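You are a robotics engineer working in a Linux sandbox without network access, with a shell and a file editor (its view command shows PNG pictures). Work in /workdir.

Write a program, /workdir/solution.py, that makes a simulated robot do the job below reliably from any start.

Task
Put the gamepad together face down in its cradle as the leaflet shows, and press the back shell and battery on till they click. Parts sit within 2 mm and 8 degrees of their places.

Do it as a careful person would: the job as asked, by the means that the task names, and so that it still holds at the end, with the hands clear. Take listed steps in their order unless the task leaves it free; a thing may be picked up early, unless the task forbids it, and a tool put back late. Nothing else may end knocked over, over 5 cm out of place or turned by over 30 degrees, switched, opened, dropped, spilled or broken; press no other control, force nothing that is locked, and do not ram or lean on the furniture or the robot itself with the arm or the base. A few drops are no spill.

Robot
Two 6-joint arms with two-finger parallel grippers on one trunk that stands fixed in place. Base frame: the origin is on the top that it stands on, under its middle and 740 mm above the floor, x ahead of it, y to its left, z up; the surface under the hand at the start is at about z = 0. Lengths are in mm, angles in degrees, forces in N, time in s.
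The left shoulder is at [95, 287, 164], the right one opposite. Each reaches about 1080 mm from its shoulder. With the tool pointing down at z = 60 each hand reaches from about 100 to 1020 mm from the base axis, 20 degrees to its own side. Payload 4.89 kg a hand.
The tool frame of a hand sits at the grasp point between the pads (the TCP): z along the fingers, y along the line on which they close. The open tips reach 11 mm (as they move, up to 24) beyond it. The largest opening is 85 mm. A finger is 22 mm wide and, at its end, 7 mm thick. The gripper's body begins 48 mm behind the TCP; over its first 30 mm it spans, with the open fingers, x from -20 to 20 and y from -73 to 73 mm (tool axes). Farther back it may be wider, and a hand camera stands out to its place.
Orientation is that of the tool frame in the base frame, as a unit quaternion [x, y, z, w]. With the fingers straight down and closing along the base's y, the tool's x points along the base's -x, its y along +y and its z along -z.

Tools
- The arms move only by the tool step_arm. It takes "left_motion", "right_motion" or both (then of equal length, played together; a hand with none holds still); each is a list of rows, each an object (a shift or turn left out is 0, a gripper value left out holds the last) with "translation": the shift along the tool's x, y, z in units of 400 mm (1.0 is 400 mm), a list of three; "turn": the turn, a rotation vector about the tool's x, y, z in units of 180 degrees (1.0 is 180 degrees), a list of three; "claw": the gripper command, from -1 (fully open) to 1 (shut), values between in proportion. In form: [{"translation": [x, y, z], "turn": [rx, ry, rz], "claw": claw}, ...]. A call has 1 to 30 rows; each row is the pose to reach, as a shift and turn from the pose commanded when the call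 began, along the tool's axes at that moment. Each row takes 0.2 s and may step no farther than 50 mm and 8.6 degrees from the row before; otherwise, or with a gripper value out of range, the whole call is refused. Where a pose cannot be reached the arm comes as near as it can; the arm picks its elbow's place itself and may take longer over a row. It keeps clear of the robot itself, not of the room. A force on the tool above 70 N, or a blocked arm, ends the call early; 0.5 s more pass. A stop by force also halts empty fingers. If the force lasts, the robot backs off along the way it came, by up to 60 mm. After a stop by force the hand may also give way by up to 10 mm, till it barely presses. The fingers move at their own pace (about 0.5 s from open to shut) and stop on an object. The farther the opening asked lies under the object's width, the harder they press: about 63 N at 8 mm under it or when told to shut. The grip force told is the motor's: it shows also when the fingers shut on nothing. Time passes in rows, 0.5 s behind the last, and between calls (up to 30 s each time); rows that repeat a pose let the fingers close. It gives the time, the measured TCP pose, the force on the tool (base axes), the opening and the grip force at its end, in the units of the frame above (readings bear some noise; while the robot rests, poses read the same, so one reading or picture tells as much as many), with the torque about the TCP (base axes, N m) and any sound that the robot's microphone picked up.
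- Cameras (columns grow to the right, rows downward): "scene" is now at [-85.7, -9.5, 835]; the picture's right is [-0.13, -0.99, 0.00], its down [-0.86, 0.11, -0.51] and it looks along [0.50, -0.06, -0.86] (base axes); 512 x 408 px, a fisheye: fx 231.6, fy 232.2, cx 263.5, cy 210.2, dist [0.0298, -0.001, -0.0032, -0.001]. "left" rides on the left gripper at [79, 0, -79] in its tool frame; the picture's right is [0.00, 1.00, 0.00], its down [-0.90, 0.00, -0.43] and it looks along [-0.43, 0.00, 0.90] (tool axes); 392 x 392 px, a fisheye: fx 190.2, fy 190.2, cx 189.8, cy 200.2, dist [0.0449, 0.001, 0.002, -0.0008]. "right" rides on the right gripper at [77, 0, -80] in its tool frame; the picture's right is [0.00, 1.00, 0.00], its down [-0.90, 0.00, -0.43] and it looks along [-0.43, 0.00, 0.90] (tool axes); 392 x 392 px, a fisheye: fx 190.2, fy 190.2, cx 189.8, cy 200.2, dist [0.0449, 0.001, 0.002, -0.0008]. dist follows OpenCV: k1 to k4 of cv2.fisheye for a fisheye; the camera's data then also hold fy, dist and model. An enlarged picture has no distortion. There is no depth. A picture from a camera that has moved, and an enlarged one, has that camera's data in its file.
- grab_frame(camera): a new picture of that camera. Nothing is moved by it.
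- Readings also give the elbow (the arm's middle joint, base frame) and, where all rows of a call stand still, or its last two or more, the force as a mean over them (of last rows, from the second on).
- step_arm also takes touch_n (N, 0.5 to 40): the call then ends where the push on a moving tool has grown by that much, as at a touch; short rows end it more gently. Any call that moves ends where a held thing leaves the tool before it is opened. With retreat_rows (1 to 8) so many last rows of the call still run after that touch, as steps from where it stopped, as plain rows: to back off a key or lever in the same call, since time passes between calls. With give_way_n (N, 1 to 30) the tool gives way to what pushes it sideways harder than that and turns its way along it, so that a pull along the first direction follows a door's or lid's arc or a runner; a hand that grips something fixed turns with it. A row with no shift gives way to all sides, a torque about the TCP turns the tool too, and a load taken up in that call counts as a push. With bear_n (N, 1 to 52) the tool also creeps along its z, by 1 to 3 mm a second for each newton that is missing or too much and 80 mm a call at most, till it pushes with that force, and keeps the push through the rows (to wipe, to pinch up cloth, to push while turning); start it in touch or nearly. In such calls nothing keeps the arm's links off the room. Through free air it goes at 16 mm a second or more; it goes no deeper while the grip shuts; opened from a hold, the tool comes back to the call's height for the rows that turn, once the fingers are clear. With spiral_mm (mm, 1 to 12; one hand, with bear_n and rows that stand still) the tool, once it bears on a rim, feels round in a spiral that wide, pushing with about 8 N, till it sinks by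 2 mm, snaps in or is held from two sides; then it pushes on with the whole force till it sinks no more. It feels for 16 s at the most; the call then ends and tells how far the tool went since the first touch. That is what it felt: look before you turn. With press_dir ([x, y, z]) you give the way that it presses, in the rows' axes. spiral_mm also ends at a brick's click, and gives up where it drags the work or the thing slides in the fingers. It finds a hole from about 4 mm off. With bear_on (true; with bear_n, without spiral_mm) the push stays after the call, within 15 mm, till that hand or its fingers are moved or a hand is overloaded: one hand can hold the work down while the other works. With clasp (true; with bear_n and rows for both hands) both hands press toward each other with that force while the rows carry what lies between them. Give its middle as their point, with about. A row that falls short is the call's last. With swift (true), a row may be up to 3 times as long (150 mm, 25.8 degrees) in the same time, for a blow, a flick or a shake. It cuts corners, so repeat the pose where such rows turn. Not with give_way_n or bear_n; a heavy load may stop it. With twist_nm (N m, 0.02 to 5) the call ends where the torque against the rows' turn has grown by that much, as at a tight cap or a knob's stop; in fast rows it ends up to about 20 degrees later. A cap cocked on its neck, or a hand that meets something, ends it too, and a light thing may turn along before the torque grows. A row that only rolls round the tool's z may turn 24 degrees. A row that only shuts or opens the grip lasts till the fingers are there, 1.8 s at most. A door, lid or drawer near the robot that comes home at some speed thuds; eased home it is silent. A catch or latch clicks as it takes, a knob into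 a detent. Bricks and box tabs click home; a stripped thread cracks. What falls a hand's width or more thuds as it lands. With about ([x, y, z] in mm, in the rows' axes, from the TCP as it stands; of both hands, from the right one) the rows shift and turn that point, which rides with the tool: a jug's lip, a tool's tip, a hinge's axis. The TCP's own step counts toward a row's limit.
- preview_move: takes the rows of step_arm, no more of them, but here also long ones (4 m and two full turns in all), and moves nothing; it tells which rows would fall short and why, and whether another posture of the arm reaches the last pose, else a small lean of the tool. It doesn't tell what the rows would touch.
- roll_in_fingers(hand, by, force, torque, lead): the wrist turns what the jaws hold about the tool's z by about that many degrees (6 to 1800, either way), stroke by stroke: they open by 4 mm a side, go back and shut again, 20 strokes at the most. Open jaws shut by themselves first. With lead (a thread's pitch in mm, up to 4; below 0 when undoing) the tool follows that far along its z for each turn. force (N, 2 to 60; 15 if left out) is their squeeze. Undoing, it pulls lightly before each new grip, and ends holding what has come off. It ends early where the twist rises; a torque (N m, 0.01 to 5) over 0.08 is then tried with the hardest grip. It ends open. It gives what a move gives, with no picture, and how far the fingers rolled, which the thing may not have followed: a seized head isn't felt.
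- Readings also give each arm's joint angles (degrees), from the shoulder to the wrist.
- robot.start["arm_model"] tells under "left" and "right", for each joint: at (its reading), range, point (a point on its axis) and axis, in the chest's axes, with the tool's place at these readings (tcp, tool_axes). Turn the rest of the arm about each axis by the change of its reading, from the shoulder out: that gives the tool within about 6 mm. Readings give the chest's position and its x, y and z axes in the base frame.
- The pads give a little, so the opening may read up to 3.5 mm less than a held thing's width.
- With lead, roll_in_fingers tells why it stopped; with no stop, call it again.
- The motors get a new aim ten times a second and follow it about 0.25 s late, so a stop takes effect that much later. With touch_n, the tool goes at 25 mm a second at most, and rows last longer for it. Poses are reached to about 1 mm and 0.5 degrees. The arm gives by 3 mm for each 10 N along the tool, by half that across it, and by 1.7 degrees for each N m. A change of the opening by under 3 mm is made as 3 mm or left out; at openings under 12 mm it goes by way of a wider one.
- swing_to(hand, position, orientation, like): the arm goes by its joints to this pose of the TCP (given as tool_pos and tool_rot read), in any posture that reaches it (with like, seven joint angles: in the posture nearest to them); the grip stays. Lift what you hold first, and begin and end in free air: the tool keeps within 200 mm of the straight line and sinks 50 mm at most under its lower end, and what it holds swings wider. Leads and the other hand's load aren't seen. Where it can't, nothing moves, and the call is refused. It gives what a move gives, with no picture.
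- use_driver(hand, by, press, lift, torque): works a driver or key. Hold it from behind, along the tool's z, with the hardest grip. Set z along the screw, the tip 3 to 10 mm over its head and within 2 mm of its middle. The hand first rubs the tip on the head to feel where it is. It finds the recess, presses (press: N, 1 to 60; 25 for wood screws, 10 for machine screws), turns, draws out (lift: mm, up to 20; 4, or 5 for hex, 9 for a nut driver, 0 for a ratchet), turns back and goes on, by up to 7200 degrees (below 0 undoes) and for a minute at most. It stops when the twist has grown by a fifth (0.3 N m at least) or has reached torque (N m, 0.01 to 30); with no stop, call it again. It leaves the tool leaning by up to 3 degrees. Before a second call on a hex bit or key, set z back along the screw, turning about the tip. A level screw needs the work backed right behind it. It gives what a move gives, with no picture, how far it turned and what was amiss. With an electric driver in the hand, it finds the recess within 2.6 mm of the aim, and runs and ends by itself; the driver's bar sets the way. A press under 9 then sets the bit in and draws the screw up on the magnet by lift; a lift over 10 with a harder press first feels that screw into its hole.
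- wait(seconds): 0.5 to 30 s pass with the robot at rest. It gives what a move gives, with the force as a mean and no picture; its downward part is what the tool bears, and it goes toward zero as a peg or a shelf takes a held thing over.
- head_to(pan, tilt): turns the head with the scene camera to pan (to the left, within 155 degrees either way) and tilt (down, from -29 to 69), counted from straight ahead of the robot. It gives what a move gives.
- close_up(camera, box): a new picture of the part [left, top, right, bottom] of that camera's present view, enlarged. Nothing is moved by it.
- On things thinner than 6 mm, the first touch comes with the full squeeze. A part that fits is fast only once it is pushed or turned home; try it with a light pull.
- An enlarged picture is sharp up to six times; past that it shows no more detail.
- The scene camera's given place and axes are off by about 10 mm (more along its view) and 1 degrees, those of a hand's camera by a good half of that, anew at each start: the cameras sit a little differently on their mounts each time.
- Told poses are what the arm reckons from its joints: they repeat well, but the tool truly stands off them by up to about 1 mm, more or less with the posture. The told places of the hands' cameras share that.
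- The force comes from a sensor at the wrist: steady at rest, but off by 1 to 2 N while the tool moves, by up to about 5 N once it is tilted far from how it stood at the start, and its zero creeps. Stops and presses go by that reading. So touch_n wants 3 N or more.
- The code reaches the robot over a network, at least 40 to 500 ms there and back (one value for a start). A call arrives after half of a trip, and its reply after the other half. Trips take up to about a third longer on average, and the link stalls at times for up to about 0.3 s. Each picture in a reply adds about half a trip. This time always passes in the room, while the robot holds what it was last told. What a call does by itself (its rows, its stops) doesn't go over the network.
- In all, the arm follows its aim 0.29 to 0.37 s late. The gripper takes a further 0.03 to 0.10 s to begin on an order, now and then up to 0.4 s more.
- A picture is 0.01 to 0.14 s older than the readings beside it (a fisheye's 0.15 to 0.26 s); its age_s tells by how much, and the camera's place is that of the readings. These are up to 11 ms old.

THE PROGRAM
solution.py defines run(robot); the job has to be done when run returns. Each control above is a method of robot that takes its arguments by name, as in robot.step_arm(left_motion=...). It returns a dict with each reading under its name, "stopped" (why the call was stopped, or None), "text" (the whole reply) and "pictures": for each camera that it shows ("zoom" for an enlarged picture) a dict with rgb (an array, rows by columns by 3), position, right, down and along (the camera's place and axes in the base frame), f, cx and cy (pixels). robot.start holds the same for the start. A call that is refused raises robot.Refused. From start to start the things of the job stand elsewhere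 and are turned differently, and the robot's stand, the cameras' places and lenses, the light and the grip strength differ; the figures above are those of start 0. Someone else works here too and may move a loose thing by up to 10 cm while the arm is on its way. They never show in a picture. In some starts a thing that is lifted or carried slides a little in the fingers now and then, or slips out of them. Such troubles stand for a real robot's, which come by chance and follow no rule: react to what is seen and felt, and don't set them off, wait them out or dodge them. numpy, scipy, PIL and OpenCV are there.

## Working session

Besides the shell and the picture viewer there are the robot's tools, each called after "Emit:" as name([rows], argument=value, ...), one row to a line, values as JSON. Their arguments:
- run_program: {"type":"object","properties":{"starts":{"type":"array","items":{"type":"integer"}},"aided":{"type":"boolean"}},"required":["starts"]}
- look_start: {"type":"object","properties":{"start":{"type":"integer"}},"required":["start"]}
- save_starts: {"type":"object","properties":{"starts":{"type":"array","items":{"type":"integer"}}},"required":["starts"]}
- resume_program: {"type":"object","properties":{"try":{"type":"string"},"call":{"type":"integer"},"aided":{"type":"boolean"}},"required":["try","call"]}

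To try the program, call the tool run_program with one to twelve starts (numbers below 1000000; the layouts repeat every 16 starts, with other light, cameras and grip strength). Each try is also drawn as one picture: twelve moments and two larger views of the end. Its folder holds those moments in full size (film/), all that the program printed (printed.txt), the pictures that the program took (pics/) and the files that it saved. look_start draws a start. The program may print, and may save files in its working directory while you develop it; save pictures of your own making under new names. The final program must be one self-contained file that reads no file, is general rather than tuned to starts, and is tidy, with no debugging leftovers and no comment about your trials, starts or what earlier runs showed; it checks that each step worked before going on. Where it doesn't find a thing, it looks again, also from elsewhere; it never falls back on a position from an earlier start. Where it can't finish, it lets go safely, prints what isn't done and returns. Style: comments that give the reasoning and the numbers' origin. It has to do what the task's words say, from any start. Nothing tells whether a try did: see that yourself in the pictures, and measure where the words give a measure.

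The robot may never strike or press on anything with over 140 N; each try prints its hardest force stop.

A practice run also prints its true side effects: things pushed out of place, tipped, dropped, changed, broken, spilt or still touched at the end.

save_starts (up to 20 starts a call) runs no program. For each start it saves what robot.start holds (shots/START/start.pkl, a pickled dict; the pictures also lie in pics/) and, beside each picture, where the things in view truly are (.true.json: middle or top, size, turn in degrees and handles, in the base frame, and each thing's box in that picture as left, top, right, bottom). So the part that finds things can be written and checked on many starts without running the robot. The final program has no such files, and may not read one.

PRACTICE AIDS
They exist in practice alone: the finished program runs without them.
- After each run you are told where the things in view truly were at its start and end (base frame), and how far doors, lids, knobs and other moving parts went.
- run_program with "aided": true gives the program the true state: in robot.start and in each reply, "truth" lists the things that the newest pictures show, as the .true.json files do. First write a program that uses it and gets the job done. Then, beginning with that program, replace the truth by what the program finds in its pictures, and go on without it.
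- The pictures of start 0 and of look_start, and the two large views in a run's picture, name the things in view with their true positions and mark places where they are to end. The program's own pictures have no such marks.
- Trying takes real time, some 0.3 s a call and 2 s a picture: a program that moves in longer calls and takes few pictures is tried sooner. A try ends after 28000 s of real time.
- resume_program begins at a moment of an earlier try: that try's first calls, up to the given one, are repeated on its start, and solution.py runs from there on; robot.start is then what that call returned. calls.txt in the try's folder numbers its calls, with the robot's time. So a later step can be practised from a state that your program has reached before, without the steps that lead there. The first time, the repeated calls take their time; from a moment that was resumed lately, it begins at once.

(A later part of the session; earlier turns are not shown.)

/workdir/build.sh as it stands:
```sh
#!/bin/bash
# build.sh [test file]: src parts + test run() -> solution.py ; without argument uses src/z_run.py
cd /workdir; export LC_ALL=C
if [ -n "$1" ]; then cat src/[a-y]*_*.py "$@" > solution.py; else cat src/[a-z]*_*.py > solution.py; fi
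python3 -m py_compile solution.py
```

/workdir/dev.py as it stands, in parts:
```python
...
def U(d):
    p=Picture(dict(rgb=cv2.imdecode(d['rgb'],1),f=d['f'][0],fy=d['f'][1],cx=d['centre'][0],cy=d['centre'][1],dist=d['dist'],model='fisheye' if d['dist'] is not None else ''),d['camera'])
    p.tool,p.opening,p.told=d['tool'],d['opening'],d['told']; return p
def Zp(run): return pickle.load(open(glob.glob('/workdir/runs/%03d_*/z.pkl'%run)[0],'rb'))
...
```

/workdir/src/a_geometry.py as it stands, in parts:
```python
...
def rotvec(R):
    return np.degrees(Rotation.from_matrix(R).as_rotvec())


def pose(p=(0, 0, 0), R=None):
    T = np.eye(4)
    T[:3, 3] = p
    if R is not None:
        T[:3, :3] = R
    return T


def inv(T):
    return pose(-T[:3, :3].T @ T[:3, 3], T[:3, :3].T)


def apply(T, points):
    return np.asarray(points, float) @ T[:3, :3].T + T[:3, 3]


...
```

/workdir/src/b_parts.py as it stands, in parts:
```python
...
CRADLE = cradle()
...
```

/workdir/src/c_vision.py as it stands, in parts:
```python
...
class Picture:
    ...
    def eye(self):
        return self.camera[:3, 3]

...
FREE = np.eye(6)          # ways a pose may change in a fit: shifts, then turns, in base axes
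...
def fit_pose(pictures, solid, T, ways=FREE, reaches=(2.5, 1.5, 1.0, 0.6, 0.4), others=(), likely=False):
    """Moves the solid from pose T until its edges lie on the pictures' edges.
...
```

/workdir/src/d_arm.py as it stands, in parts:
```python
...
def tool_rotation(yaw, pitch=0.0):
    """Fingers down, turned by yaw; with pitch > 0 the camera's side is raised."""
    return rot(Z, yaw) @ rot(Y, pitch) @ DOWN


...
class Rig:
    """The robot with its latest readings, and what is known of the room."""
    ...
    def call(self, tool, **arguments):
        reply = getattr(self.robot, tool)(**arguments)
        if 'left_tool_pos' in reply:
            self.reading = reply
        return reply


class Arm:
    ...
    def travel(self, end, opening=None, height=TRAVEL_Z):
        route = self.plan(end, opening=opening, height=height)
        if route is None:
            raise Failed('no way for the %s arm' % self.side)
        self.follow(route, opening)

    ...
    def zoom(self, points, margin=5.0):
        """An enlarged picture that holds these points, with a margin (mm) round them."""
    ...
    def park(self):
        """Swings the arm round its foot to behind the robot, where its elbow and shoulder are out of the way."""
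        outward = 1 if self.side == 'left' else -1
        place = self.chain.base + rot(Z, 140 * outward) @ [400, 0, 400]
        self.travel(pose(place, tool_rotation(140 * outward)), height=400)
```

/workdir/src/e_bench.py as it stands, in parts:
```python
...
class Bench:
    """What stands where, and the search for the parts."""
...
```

Emit:
resume_program(try="014_start0", call=125)

```text
start 0: the program ran to its end; ended at 224 s after 52 calls; force stops 1, the hardest at 70 N; side effects: none; picture: runs/015_start0/film.png
truly, at the start (base frame, mm): gamepad face shell middle [390.0, 195.0, 26.0], turned -90.0 degrees; cross key middle [113.0, -76.0, 6.0], turned -121.0 degrees; orange gamepad button middle [143.0, 59.0, 6.0], turned -53.0 degrees; blue gamepad button middle [137.0, 135.0, 6.0], turned 45.0 degrees; menu key strip middle [275.0, 256.0, 16.0], turned 61.0 degrees; shoulder key middle [216.0, 168.0, 15.0], turned 82.0 degrees; shoulder key middle [350.0, 310.0, 6.0], turned -176.0 degrees; small vibration motor middle [258.0, 160.0, 19.0], turned 19.0 degrees; small vibration motor middle [159.0, 98.0, 9.0], turned -62.0 degrees; rubber contact pad middle [228.0, -145.0, 21.0], turned -90.0 degrees; rubber contact pad middle [228.0, -210.0, 21.0], turned -90.0 degrees; gamepad circuit board middle [300.0, -210.0, 23.0], turned -90.0 degrees; gamepad back shell middle [395.0, -210.0, 19.0], turned -90.0 degrees; clip-on battery middle [431.0, -19.0, 17.0], turned -115.0 degrees; gamepad leaflet middle [587.0, -78.0, 133.0], turned -89.0 degrees; fuses case middle [667.0, 342.0, 32.0], turned -92.0 degrees
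truly, at the end (base frame, mm): gamepad face shell middle [255.0, -10.0, 33.0], turned -90.0 degrees; cross key middle [113.0, -76.0, 6.0], turned -121.0 degrees; orange gamepad button middle [143.0, 59.0, 6.0], turned -53.0 degrees; green gamepad button middle [112.0, 171.0, 6.0], turned -125.0 degrees; pink gamepad button middle [60.0, 126.0, 6.0], turned 168.0 degrees; blue gamepad button middle [137.0, 135.0, 6.0], turned 45.0 degrees; white gamepad button middle [68.0, 77.0, 6.0], turned 161.0 degrees; menu key strip middle [275.0, 256.0, 16.0], turned 61.0 degrees; shoulder key middle [216.0, 168.0, 15.0], turned 82.0 degrees; shoulder key middle [350.0, 310.0, 6.0], turned -176.0 degrees; small vibration motor middle [258.0, 160.0, 19.0], turned 19.0 degrees; small vibration motor middle [159.0, 98.0, 9.0], turned -62.0 degrees; rubber contact pad middle [228.0, -145.0, 21.0], turned -90.0 degrees; rubber contact pad middle [228.0, -210.0, 21.0], turned -90.0 degrees; gamepad circuit board middle [300.0, -210.0, 23.0], turned -90.0 degrees; gamepad back shell middle [395.0, -210.0, 19.0], turned -90.0 degrees
, 0) [ 0.17 -0.24  0.33] [0. 0. 0.] [77.0, 21.0, 0.0, 96.5, 115.4, 97.6, -72.7]
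(0, 0.3, 0) [ 0.17 -0.54  0.33] [0. 0. 0.] [77.0, 21.0, 0.0, 96.5, 115.4, 97.6, -72.7]
(0, 0.3, 0) [ 0.17 -0.84  0.33] [0. 0. 0.] [77.0, 21.0, 0.0, 96.5, 115.4, 97.6, -72.7]
(0, 0.3, 0) [ 0.17 -1.14  0.33] [0. 0. 0.] [77.0, 21.0, 0.0, 96.5, 115.4, 97.6, -72.7]
(0, 0.3, 0) [ 0.32 -0.51  0.65] [0. 0. 0.] [76.9, 20.9, 0.0, 96.7, 115.5, 97.6, -72.7]
(0, -0.3, 0) [ 0.32 -0.21  0.65] [0. 0. 0.] [76.9, 20.9, 0.0, 96.7, 115.4, 97.6, -72.7]
(0, -0.3, 0) [ 0.05 -0.56  0.61] [0. 0. 0.] [77.0, 21.0, 0.0, 96.5, 115.4, 97.6, -72.7]
(0, -0.3, 0) [ 0.05 -0.26  0.61] [0. 0. 0.] [76.9, 21.0, 0.0, 96.5, 115.4, 97.6, -72.7]
(0, -0.3, 0) [0.07 0.04 0.51] [0. 0. 0.] [76.9, 21.0, 0.0, 96.5, 115.4, 97.6, -72.7]
(0, 0, 2) [-0.14 -0.04 -0.3 ] [0. 0. 0.] [76.9, 21.1, 0.0, 96.6, 115.5, 97.6, -72.7]
(0, 0, 2) [ 0.61 -0.64 -0.18] [0. 0. 0.] [76.9, 21.2, 0.0, 96.8, 115.8, 97.6, -72.8]
(0, 0, 2) [ 0.29 -0.72 -0.2 ] [0. 0. 0.] [76.9, 21.3, 0.0, 96.9, 116.1, 97.6, -72.8]
(0, 0, 2) [ 0.03 -0.49 -0.22] [0. 0. 0.] [76.8, 21.4, 0.0, 97.1, 116.4, 97.6, -72.8]
(0, 0, -2) [ 0.21 -0.45 -0.12] [0. 0. 0.] [76.8, 21.3, 0.0, 96.9, 116.1, 97.6, -72.8]
(0, 0, -2) [-0.25 -0.36 -0.4 ] [0. 0. 0.] [76.9, 21.2, 0.0, 96.8, 115.8, 97.6, -72.7]
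(0, 0, -2) [-0.07 -0.09 -0.19] [0. 0. 0.] [76.9, 21.1, 0.0, 96.6, 115.6, 97.6, -72.7]
(0, 0, -2) [-0.08 -1.2  -0.31] [0. 0. 0.] [76.9, 21.1, 0.0, 96.3, 115.2, 97.6, -72.7]
(5, 0, 0) [-0.26 -0.8   0.35] [0. 0. 0.] [76.5, 20.7, 0.0, 96.8, 115.5, 97.6, -73.1]
(-5, 0, 0) [-0.03 -0.67 -0.1 ] [0. 0. 0.] [76.9, 21.0, 0.0, 96.4, 115.3, 97.6, -72.7]
(5, 0, 0) [ 0.28 -0.47 -0.49] [-0.01 -0.    0.11] [76.5, 20.6, 0.0, 96.8, 115.4, 97.6, -73.1]
(-5, 0, 0) [ 0.22 -0.96  0.24] [0. 0. 0.] [76.9, 21.1, 0.0, 96.4, 115.3, 97.6, -72.7]
(0, 5, 0) [-0.18 -0.87  0.26] [0. 0. 0.] [77.1, 20.6, 0.0, 97.1, 115.5, 97.6, -72.5]
(0, -5, 0) [ 0.33 -0.92  0.45] [0. 0. 0.] [76.9, 21.1, 0.0, 96.4, 115.3, 97.6, -72.7]
(0, 5, 0) [-0.04 -0.83  0.28] [0. 0. 0.] [77.1, 20.5, 0.0, 97.2, 115.6, 97.6, -72.5]
(0, -5, 0) [ 0.24 -0.82 -0.17] [0. 0. 0.] [76.9, 21.0, 0.0, 96.3, 115.2, 97.6, -72.7]
(0, 0, 15) [ 0.36 -0.86 -0.21] [0. 0. 0.] [76.7, 21.9, 0.0, 97.6, 117.4, 97.6, -72.9]
(0, 0, -15) [-0.3  -0.65  0.26] [0. 0. 0.] [77.0, 21.1, 0.0, 96.4, 115.3, 97.6, -72.7]
(0, 0, 15) [ 0.38 -0.77 -0.01] [0. 0. 0.] [76.7, 21.8, 0.0, 97.7, 117.4, 97.6, -72.9]
(0, 0, -15) [ 0.12 -0.41 -0.08] [0. 0. 0.] [76.9, 21.0, 0.0, 96.4, 115.3, 97.6, -72.7]
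```

```bash
cd /workdir && head -26 runs/015_start0/printed.txt | cut -c1-900; ls runs/015_start0/pics | tail -4
```

```text
11.5 159.7 11.7 0.3 [0.1, -0.5, 2.4]
    161.0 11.7 0.3
    162.3 11.7 0.2
10 164.8 13.2 16.4 [0.2, 0.1, 0.8]
    166.1 13.2 16.2
    167.4 13.2 16.0
6 169.7 5.5 0.0 [0.2, 0.6, 0.6]
    170.9 5.5 0.1
    172.2 5.5 0.1
t: 172.2
left_tool_pos: [-245.5, 675.8, 400.9]
left_tool_rot: [0.94, -0.341, -0.003, 0.0]
left_force: [0.4, 1.0, 0.1]
left_mean force: [0.32, 0.98, 0.28]
left_ft_torque: [-0.13, 0.06, 0.02]
left_grip_width: 85.1
left_grip_force: 0.0
left_joint angles: [-159.7, -15.3, 0.0, 95.2, 80.3, 90.0, -19.6]
left_elbow: [166.9, 388.0, 574.0]
right_tool_pos: [106.3, 172.2, 38.1]
right_tool_rot: [0.963, -0.26, 0.066, 0.016]
right_force: [-0.2, 0.6, 0.3]
right_mean force: [0.09, 0.36, 0.65]
right_ft_torque: [-0.01, -0.09, -0.03]
right_grip_width: 5.5
right_grip_force: 0.1
160_zoom.json
160_zoom.png
```

```bash
cd /workdir && cat > t_x.py <<'EOF'

import pickle
def pk(p):
    return dict(rgb=cv2.imencode('.png',p.rgb)[1],camera=p.camera,f=p.f,centre=p.centre,dist=p.dist,tool=p.tool,opening=p.opening,told=getattr(p,'told',None))
def run(robot):
    np.set_printoptions(suppress=True,precision=2)
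    rig=Rig(robot); rig.left.park(); b=Bench(rig); arm=rig.right
    out={'cradle':b.cradle,'correction':arm.correction,'m':[]}
    arm.travel(pose((255,-10,85),tool_rotation(20)),20)
    cmd=np.zeros(3)
    for d in [(0,0,0),(.3,0,0),(.3,0,0),(.3,0,0),(-.3,0,0),(-.3,0,0),(-.3,0,0),(0,.3,0),(0,.3,0),(0,.3,0),(0,-.3,0),(0,-.3,0),(0,-.3,0),
              (0,0,2),(0,0,2),(0,0,2),(0,0,-2),(0,0,-2),(0,0,-2),(5,0,0),(-5,0,0),(5,0,0),(-5,0,0),(0,5,0),(0,-5,0),(0,5,0),(0,-5,0),(0,0,15),(0,0,-15),(0,0,15),(0,0,-15),(-35,30,-10),(35,-30,10)]:
        rig.call('step_arm',right_motion=[{'translation':list(np.array(d)/400)}]*3); cmd=cmd+d
        P=arm.pose; j=arm.joints
        p=arm.zoom(apply(b.cradle,CRADLE.corners),5)
        out['m'].append((d,cmd,P,j,pk(p),arm.told_offsets[-1]))
    pickle.dump(out,open('z.pkl','wb'))
EOF
./build.sh t_x.py
```

```text
(no output)
```

Emit:
run_program(starts=[0])

```text
start 0: the program ran to its end; ended at 86 s after 97 calls; force stops 0; side effects: none; picture: runs/016_start0/film.png
truly, at the start (base frame, mm): gamepad face shell middle [390.0, 195.0, 26.0], turned -90.0 degrees; cross key middle [113.0, -76.0, 6.0], turned -121.0 degrees; orange gamepad button middle [143.0, 59.0, 6.0], turned -53.0 degrees; blue gamepad button middle [137.0, 135.0, 6.0], turned 45.0 degrees; menu key strip middle [275.0, 256.0, 16.0], turned 61.0 degrees; shoulder key middle [216.0, 168.0, 15.0], turned 82.0 degrees; shoulder key middle [350.0, 310.0, 6.0], turned -176.0 degrees; small vibration motor middle [258.0, 160.0, 19.0], turned 19.0 degrees; small vibration motor middle [159.0, 98.0, 9.0], turned -62.0 degrees; rubber contact pad middle [228.0, -145.0, 21.0], turned -90.0 degrees; rubber contact pad middle [228.0, -210.0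, 21.0], turned -90.0 degrees; gamepad circuit board middle [300.0, -210.0, 23.0], turned -90.0 degrees; gamepad back shell middle [395.0, -210.0, 19.0], turned -90.0 degrees; clip-on battery middle [431.0, -19.0, 17.0], turned -115.0 degrees; gamepad leaflet middle [587.0, -78.0, 133.0], turned -89.0 degrees; fuses case middle [667.0, 342.0, 32.0], turned -92.0 degrees
truly, at the end (base frame, mm): gamepad face shell middle [390.0, 195.0, 26.0], turned -90.0 degrees; cross key middle [113.0, -76.0, 6.0], turned -121.0 degrees; orange gamepad button middle [143.0, 59.0, 6.0], turned -53.0 degrees; green gamepad button middle [108.0, 172.0, 6.0], turned -124.0 degrees; pink gamepad button middle [60.0, 126.0, 6.0], turned 168.0 degrees; blue gamepad button middle [137.0, 135.0, 6.0], turned 45.0 degrees; white gamepad button middle [68.0, 77.0, 6.0], turned 161.0 degrees; menu key strip middle [275.0, 256.0, 16.0], turned 61.0 degrees; shoulder key middle [216.0, 168.0, 15.0], turned 82.0 degrees; shoulder key middle [350.0, 310.0, 6.0], turned -176.0 degrees; small vibration motor middle [258.0, 160.0, 19.0], turned 19.0 degrees; small vibration motor middle [159.0, 98.0, 9.0], turned -62.0 degrees; rubber contact pad middle [228.0, -145.0, 21.0], turned -90.0 degrees; rubber contact pad middle [228.0, -210.0, 21.0], turned -90.0 degrees; gamepad circuit board middle [300.0, -210.0, 23.0], turned -90.0 degrees; gamepad back shell middle [395.0, -210.0, 19.0], turned -90.0 degrees
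```

```bash
cd /workdir && cat > t15.py <<'EOF'
from dev import *
v=Zp(16); T0=v['m'][0][2]; first=None
for d,cmd,P,j,pd,off in v['m']:
    p=U(pd); f=fit_pose([p],CRADLE,v['cradle'],FREE,(2,1.4,1,.6,.4,.3))
    g=fit_pose([p],CRADLE,v['cradle'] if first is None else first[1],FREE if first is None else FREE[:,:3],(2,1.4,1,.6,.4,.3))
    m=apply(inv(p.camera)@f.T,CRADLE.middle)
    if first is None: first=(m,f.T,p.camera)
    actual=-(T0[:3,:3].T@first[2][:3,:3]@(m-first[0]))
    told=T0[:3,:3].T@(p.eye-first[2][:3,3])
    print(np.array(d,float),'read',(inv(T0)@P)[:3,3]-cmd,'cam',told-cmd,'seen',actual-cmd,'rot',T0[:3,:3].T@rotvec(p.camera[:3,:3]@first[2][:3,:3].T),'off',off)
EOF
python3 t15.py
```

```text
[0. 0. 0.] read [0. 0. 0.] cam [0. 0. 0.] seen [-0. -0. -0.] rot [0. 0. 0.] off [ 1.74  1.38 -0.85]
[0.3 0.  0. ] read [-0.3  0.   0. ] cam [-0.3   0.01 -0.01] seen [-0.31  0.02  0.02] rot [-0.  0.  0.] off [ 1.74  1.38 -0.85]
[0.3 0.  0. ] read [-0.6  0.   0. ] cam [-0.59  0.02 -0.01] seen [-0.6  -0.01  0.03] rot [ 0.  0. -0.] off [ 1.74  1.38 -0.85]
[0.3 0.  0. ] read [-0.16  0.59  0.2 ] cam [-0.03  0.57 -0.09] seen [0.02 0.5  0.03] rot [-0.01  0.   -0.01] off [ 1.64  1.28 -0.55]
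[-0.3  0.   0. ] read [0.14 0.59 0.2 ] cam [ 0.27  0.58 -0.08] seen [0.29 0.49 0.07] rot [-0.01  0.   -0.01] off [ 1.64  1.28 -0.55]
[-0.3  0.   0. ] read [-0.45 -0.16  0.1 ] cam [-0.41  0.31  0.12] seen [-0.29  0.    0.11] rot [-0.01  0.01 -0.  ] off [ 1.54  1.78 -0.85]
[-0.3  0.   0. ] read [-0.15 -0.16  0.  ] cam [-0.11  0.29  0.11] seen [0.01 0.03 0.08] rot [-0.01  0.   -0.  ] off [ 1.54  1.78 -0.95]
[0.  0.3 0. ] read [-0.15 -0.46  0.1 ] cam [-0.11 -0.03  0.1 ] seen [ 0.01 -0.28  0.09] rot [-0.01  0.   -0.  ] off [ 1.54  1.78 -0.85]
[0.  0.3 0. ] read [-0.15 -0.76  0.1 ] cam [-0.11 -0.35  0.1 ] seen [ 0.01 -0.56  0.09] rot [-0.01  0.   -0.  ] off [ 1.54  1.78 -0.85]
[0.  0.3 0. ] read [-0.18 -0.11  0.1 ] cam [-0.6  -0.09  0.19] seen [-0.45  0.06  0.14] rot [-0.    0.02  0.  ] off [ 2.14  1.58 -0.95]
[ 0.  -0.3  0. ] read [-0.18  0.19  0.1 ] cam [-0.58  0.22  0.09] seen [-0.45  0.34  0.1 ] rot [-0.    0.02  0.  ] off [ 2.14  1.58 -0.85]
[ 0.  -0.3  0. ] read [-0.06 -0.43  0.2 ] cam [-0.14 -0.38 -0.  ] seen [ 0.02 -0.31  0.13] rot [-0.    0.    0.01] off [ 1.84  1.48 -0.65]
[ 0.  -0.3  0. ] read [-0.06 -0.13  0.2 ] cam [-0.13 -0.08  0.  ] seen [ 0.01 -0.02  0.16] rot [-0.    0.    0.01] off [ 1.84  1.48 -0.65]
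[0. 0. 2.] read [ 0.17 -0.15  0.2 ] cam [ 0.25  0.06 -0.18] seen [0.05 0.08 0.2 ] rot [ 0.   -0.03 -0.01] off [ 1.64  1.58 -0.45]
[0. 0. 2.] read [ 0.04 -0.09  0.2 ] cam [ 0.1  -0.1   0.31] seen [ 0.03 -0.01  0.17] rot [ 0. -0. -0.] off [ 1.74  1.38 -0.95]
[0. 0. 2.] read [ 0.14 -0.06 -0.  ] cam [0.13 0.12 0.29] seen [-0.01 -0.03  0.23] rot [-0.01  0.01  0.  ] off [ 1.74  1.58 -1.15]
[ 0.  0. -2.] read [0.2  0.07 0.2 ] cam [0.22 0.16 0.09] seen [-0.01  0.03  0.15] rot [-0.    0.01 -0.02] off [ 1.74  1.48 -0.75]
[ 0.  0. -2.] read [ 0.13 -0.06  0.1 ] cam [-0.09  0.15  0.29] seen [-0.02  0.01  0.23] rot [-0.01  0.01  0.  ] off [ 1.94  1.68 -1.05]
[ 0.  0. -2.] read [0. 0. 0.] cam [-0.05  0.06  0.08] seen [-0.01  0.02  0.33] rot [-0.    0.   -0.01] off [ 1.84  1.48 -0.95]
[5. 0. 0.] read [-0.16 -0.14  0.09] cam [-0.18  0.13  0.17] seen [-0.26 -0.18  0.47] rot [-0.02  0.01 -0.01] off [ 1.74  1.68 -0.95]
[-5.  0.  0.] read [ 0.22 -0.02  0.4 ] cam [0.17 0.03 0.47] seen [ 0.14 -0.2   0.46] rot [-0.    0.02 -0.  ] off [ 1.84  1.48 -0.95]
[5. 0. 0.] read [-0.06 -0.1   0.39] cam [-0.32 -0.02  0.36] seen [-0.24 -0.19  0.57] rot [-0.   -0.   -0.01] off [ 2.04  1.58 -0.85]
[-5.  0.  0.] read [ 0.39 -0.18  0.5 ] cam [ 0.17 -0.19  0.37] seen [ 0.31 -0.23  0.62] rot [ 0.01  0.01 -0.01] off [ 2.04  1.48 -0.75]
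[0. 5. 0.] read [ 0.05 -0.51  0.5 ] cam [ 0.03 -0.44  0.47] seen [ 0.14 -0.51  0.62] rot [-0.02  0.   -0.  ] off [ 1.84  1.48 -0.85]
[ 0. -5.  0.] read [ 0.39 -0.18  0.5 ] cam [0.29 0.07 0.66] seen [0.18 0.05 0.57] rot [0.01 0.01 0.  ] off [ 1.84  1.68 -1.05]
[0. 5. 0.] read [ 0.18 -0.57  0.6 ] cam [ 0.31 -0.35  0.66] seen [ 0.22 -0.51  0.69] rot [-0.    0.02 -0.02] off [ 1.64  1.58 -0.95]
[ 0. -5.  0.] read [0.  0.  0.7] cam [ 0.23 -0.06  0.47] seen [0.21 0.1  0.6 ] rot [ 0.01 -0.01 -0.01] off [ 1.64  1.28 -0.65]
[ 0.  0. 15.] read [0.44 0.05 0.6 ] cam [ 0.35 -0.01  0.47] seen [ 0.36 -0.06  0.49] rot [-0.01 -0.   -0.01] off [ 1.94  1.38 -0.75]
[  0.   0. -15.] read [ 0.09  0.03 -0.  ] cam [ 0.31  0.3  -0.23] seen [0.15 0.08 0.04] rot [-0.    0.02 -0.02] off [ 1.54  1.58 -0.65]
[ 0.  0. 15.] read [ 0.3  -0.43  0.4 ] cam [ 0.39 -0.42  0.57] seen [ 0.35 -0.73  0.52] rot [-0. -0. -0.] off [ 1.74  1.38 -1.05]
[  0.   0. -15.] read [0.  0.  0.2] cam [ 0.06  0.1  -0.13] seen [-0.03  0.09  0.08] rot [-0.    0.01 -0.03] off [ 1.74  1.48 -0.55]
[-35.  30. -10.] read [ 0.89 -0.13  0.16] cam [0.61 0.06 0.13] seen [ 0.73 -0.17  0.39] rot [ 0.01  0.02 -0.01] off [ 2.04  1.68 -0.85]
[ 35. -30.  10.] read [ 0.34 -0.62 -0.1 ] cam [ 0.21 -0.28  0.07] seen [ 0.37 -0.38  0.19] rot [-0.01 -0.    0.01] off [ 1.85  1.75 -1.05]
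```

```bash
cd /workdir && cat > t_x.py <<'EOF'

import pickle
def pk(p):
    return dict(rgb=cv2.imencode('.png',p.rgb)[1],camera=p.camera,f=p.f,centre=p.centre,dist=p.dist,tool=p.tool,opening=p.opening,told=getattr(p,'told',None))
def run(robot):
    np.set_printoptions(suppress=True,precision=2)
    rig=Rig(robot); rig.left.park(); b=Bench(rig); arm=rig.right
    out={'cradle':b.cradle,'correction':arm.correction,'m':[]}
    arm.travel(pose((255,-10,85),tool_rotation(0)),20)
    cmd=np.zeros(6)
    e=np.eye(6)
    for d in [0*e[0]]+[.25*e[0]]*14+[-.25*e[0]]*6+[.25*e[1]]*14+[-.25*e[1]]*6+[.25*e[2]]*10+[-.25*e[2]]*5+[.15*e[5]]*9+[-.15*e[5]]*4+[.15*e[3]]*8:
        rig.call('step_arm',right_motion=[{'translation':list(d[:3]/400),'turn':list(d[3:]/180)}]*2); cmd=cmd+d
        P=arm.pose; j=arm.joints
        p=arm.zoom(apply(b.cradle,CRADLE.corners),5)
        out['m'].append((d,cmd,P,j,pk(p),arm.told_offsets[-1]))
    pickle.dump(out,open('z.pkl','wb'))
EOF
./build.sh t_x.py
```

```text
(no output)
```

Emit:
run_program(starts=[0])

```text
start 0: the program ran to its end; ended at 133 s after 185 calls; force stops 0; side effects: none; picture: runs/017_start0/film.png
truly, at the start (base frame, mm): gamepad face shell middle [390.0, 195.0, 26.0], turned -90.0 degrees; cross key middle [113.0, -76.0, 6.0], turned -121.0 degrees; orange gamepad button middle [143.0, 59.0, 6.0], turned -53.0 degrees; blue gamepad button middle [137.0, 135.0, 6.0], turned 45.0 degrees; menu key strip middle [275.0, 256.0, 16.0], turned 61.0 degrees; shoulder key middle [216.0, 168.0, 15.0], turned 82.0 degrees; shoulder key middle [350.0, 310.0, 6.0], turned -176.0 degrees; small vibration motor middle [258.0, 160.0, 19.0], turned 19.0 degrees; small vibration motor middle [159.0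, 98.0, 9.0], turned -62.0 degrees; rubber contact pad middle [228.0, -145.0, 21.0], turned -90.0 degrees; rubber contact pad middle [228.0, -210.0, 21.0], turned -90.0 degrees; gamepad circuit board middle [300.0, -210.0, 23.0], turned -90.0 degrees; gamepad back shell middle [395.0, -210.0, 19.0], turned -90.0 degrees; clip-on battery middle [431.0, -19.0, 17.0], turned -115.0 degrees; gamepad leaflet middle [587.0, -78.0, 133.0], turned -89.0 degrees; fuses case middle [667.0, 342.0, 32.0], turned -92.0 degrees
truly, at the end (base frame, mm): gamepad face shell middle [390.0, 195.0, 26.0], turned -90.0 degrees; cross key middle [113.0, -76.0, 6.0], turned -121.0 degrees; orange gamepad button middle [143.0, 59.0, 6.0], turned -53.0 degrees; green gamepad button middle [108.0, 172.0, 6.0], turned -124.0 degrees; pink gamepad button middle [60.0, 126.0, 6.0], turned 168.0 degrees; blue gamepad button middle [137.0, 135.0, 6.0], turned 45.0 degrees; white gamepad button middle [68.0, 77.0, 6.0], turned 161.0 degrees; menu key strip middle [275.0, 256.0, 16.0], turned 61.0 degrees; shoulder key middle [216.0, 168.0, 15.0], turned 82.0 degrees; shoulder key middle [350.0, 310.0, 6.0], turned -176.0 degrees; small vibration motor middle [258.0, 160.0, 19.0], turned 19.0 degrees; small vibration motor middle [159.0, 98.0, 9.0], turned -62.0 degrees; rubber contact pad middle [228.0, -145.0, 21.0], turned -90.0 degrees; rubber contact pad middle [228.0, -210.0, 21.0], turned -90.0 degrees; gamepad circuit board middle [300.0, -210.0, 23.0], turned -90.0 degrees; gamepad back shell middle [395.0, -210.0, 19.0], turned -90.0 degrees
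```

```bash
cd /workdir && cat > t15.py <<'EOF'
from dev import *
v=Zp(17); T0=v['m'][0][2]; first=None
for d,cmd,P,j,pd,off in v['m']:
    p=U(pd); f=fit_pose([p],CRADLE,v['cradle'],FREE,(2,1.4,1,.6,.4,.3))
    m=apply(inv(p.camera)@f.T,CRADLE.middle)
    if first is None: first=(m,f.T,p.camera)
    actual=-(T0[:3,:3].T@first[2][:3,:3]@(m-first[0]))
    if not cmd[3:].any(): print(cmd[:3],'seen',actual)
    else: print(cmd[3:],'rot',T0[:3,:3].T@rotvec(p.camera[:3,:3]@first[2][:3,:3].T),'read',(inv(T0)@P)[:3,3])
EOF
python3 t15.py
```

```text
[0. 0. 0.] seen [-0. -0. -0.]
[0.25 0.   0.  ] seen [ 0.01 -0.01  0.01]
[0.5 0.  0. ] seen [0.   0.01 0.01]
[0.75 0.   0.  ] seen [-0.01 -0.01  0.01]
[1. 0. 0.] seen [-0.   -0.   -0.01]
[1.25 0.   0.  ] seen [0.98 0.07 0.03]
[1.5 0.  0. ] seen [0.97 0.05 0.05]
[1.75 0.   0.  ] seen [0.95 0.07 0.04]
[2. 0. 0.] seen [0.96 0.06 0.04]
[2.25 0.   0.  ] seen [0.98 0.05 0.04]
[2.5 0.  0. ] seen [1.91 0.23 0.06]
[2.75 0.   0.  ] seen [1.89 0.21 0.09]
[3. 0. 0.] seen [1.89 0.23 0.08]
[3.25 0.   0.  ] seen [1.88 0.25 0.07]
[3.5 0.  0. ] seen [1.88 0.25 0.07]
[3.25 0.   0.  ] seen [1.88 0.24 0.06]
[3. 0. 0.] seen [1.88 0.27 0.06]
[2.75 0.   0.  ] seen [1.88 0.24 0.08]
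[2.5 0.  0. ] seen [1.9  0.23 0.08]
[2.25 0.   0.  ] seen [1.9  0.23 0.09]
[2. 0. 0.] seen [0.99 0.14 0.13]
[2.   0.25 0.  ] seen [1.01 0.12 0.12]
[2.  0.5 0. ] seen [1.   0.14 0.12]
[2.   0.75 0.  ] seen [0.81 1.16 0.16]
[2. 1. 0.] seen [0.81 1.16 0.14]
[2.   1.25 0.  ] seen [0.81 1.19 0.14]
[2.  1.5 0. ] seen [0.81 1.16 0.14]
[2.   1.75 0.  ] seen [0.8  1.16 0.15]
[2. 2. 0.] seen [1.72 2.25 0.19]
[2.   2.25 0.  ] seen [1.7  2.24 0.16]
[2.  2.5 0. ] seen [1.7  2.23 0.17]
[2.   2.75 0.  ] seen [1.7  2.23 0.17]
[2. 3. 0.] seen [1.71 2.23 0.19]
[2.   3.25 0.  ] seen [1.62 3.27 0.22]
[2.  3.5 0. ] seen [1.62 3.28 0.22]
[2.   3.25 0.  ] seen [1.62 3.21 0.21]
[2. 3. 0.] seen [1.62 3.27 0.21]
[2.   2.75 0.  ] seen [1.68 2.23 0.23]
[2.  2.5 0. ] seen [1.7  2.22 0.24]
[2.   2.25 0.  ] seen [1.7  2.24 0.25]
[2. 2. 0.] seen [1.71 2.2  0.24]
[2.   2.   0.25] seen [1.69 2.24 0.24]
[2.  2.  0.5] seen [1.7  2.22 0.24]
[2.   2.   0.75] seen [1.65 2.22 1.23]
[2. 2. 1.] seen [1.66 2.22 1.26]
[2.   2.   1.25] seen [1.67 2.2  1.25]
[2.  2.  1.5] seen [1.67 2.22 1.25]
[2.   2.   1.75] seen [1.67 2.21 1.25]
[2. 2. 2.] seen [1.57 2.3  2.23]
[2.   2.   2.25] seen [1.64 2.23 2.29]
[2.  2.  2.5] seen [1.64 2.24 2.27]
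[2.   2.   2.25] seen [1.64 2.24 2.28]
[2. 2. 2.] seen [1.65 2.2  2.29]
[2.   2.   1.75] seen [1.63 2.21 2.28]
[2.  2.  1.5] seen [1.67 2.24 1.26]
[2.   2.   1.25] seen [1.67 2.24 1.27]
[0.   0.   0.15] rot [-0.01  0.01 -0.02] read [1.61 2.2  1.39]
[0.  0.  0.3] rot [-0.01  0.01 -0.02] read [1.61 2.2  1.39]
[0.   0.   0.45] rot [0.   0.02 0.47] read [1.61 2.2  1.39]
[0.  0.  0.6] rot [0.   0.02 0.47] read [1.61 2.2  1.39]
[0.   0.   0.75] rot [0.   0.02 0.47] read [1.61 2.2  1.39]
[0.  0.  0.9] rot [0.01 0.02 1.  ] read [1.61 2.2  1.39]
[0.   0.   1.05] rot [0.01 0.02 0.99] read [1.61 2.2  1.39]
[0.  0.  1.2] rot [0.02 0.02 1.  ] read [1.61 2.2  1.39]
[0.   0.   1.35] rot [0.01 0.03 1.49] read [1.61 2.2  1.49]
[0.  0.  1.2] rot [0.02 0.03 1.49] read [1.61 2.2  1.39]
[0.   0.   1.05] rot [ 0.01 -0.01  0.99] read [1.61 2.2  1.49]
[0.  0.  0.9] rot [ 0.01 -0.01  0.99] read [1.61 2.2  1.49]
[0.   0.   0.75] rot [ 0.01 -0.01  0.99] read [1.61 2.2  1.49]
[0.15 0.   0.75] rot [ 0.01 -0.01  0.99] read [1.61 2.2  1.49]
[0.3  0.   0.75] rot [ 0.01 -0.01  0.99] read [1.61 2.2  1.49]
[0.45 0.   0.75] rot [0.51 0.08 0.99] read [1.61 2.2  1.49]
[0.6  0.   0.75] rot [0.5  0.08 0.99] read [1.61 2.3  1.49]
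[0.75 0.   0.75] rot [0.5  0.08 0.99] read [1.61 2.3  1.49]
[0.9  0.   0.75] rot [1.01 0.1  0.99] read [1.61 2.4  1.49]
[1.05 0.   0.75] rot [1.01 0.11 1.  ] read [1.61 2.4  1.49]
[1.2  0.   0.75] rot [1.01 0.11 1.  ] read [1.61 2.4  1.49]
```

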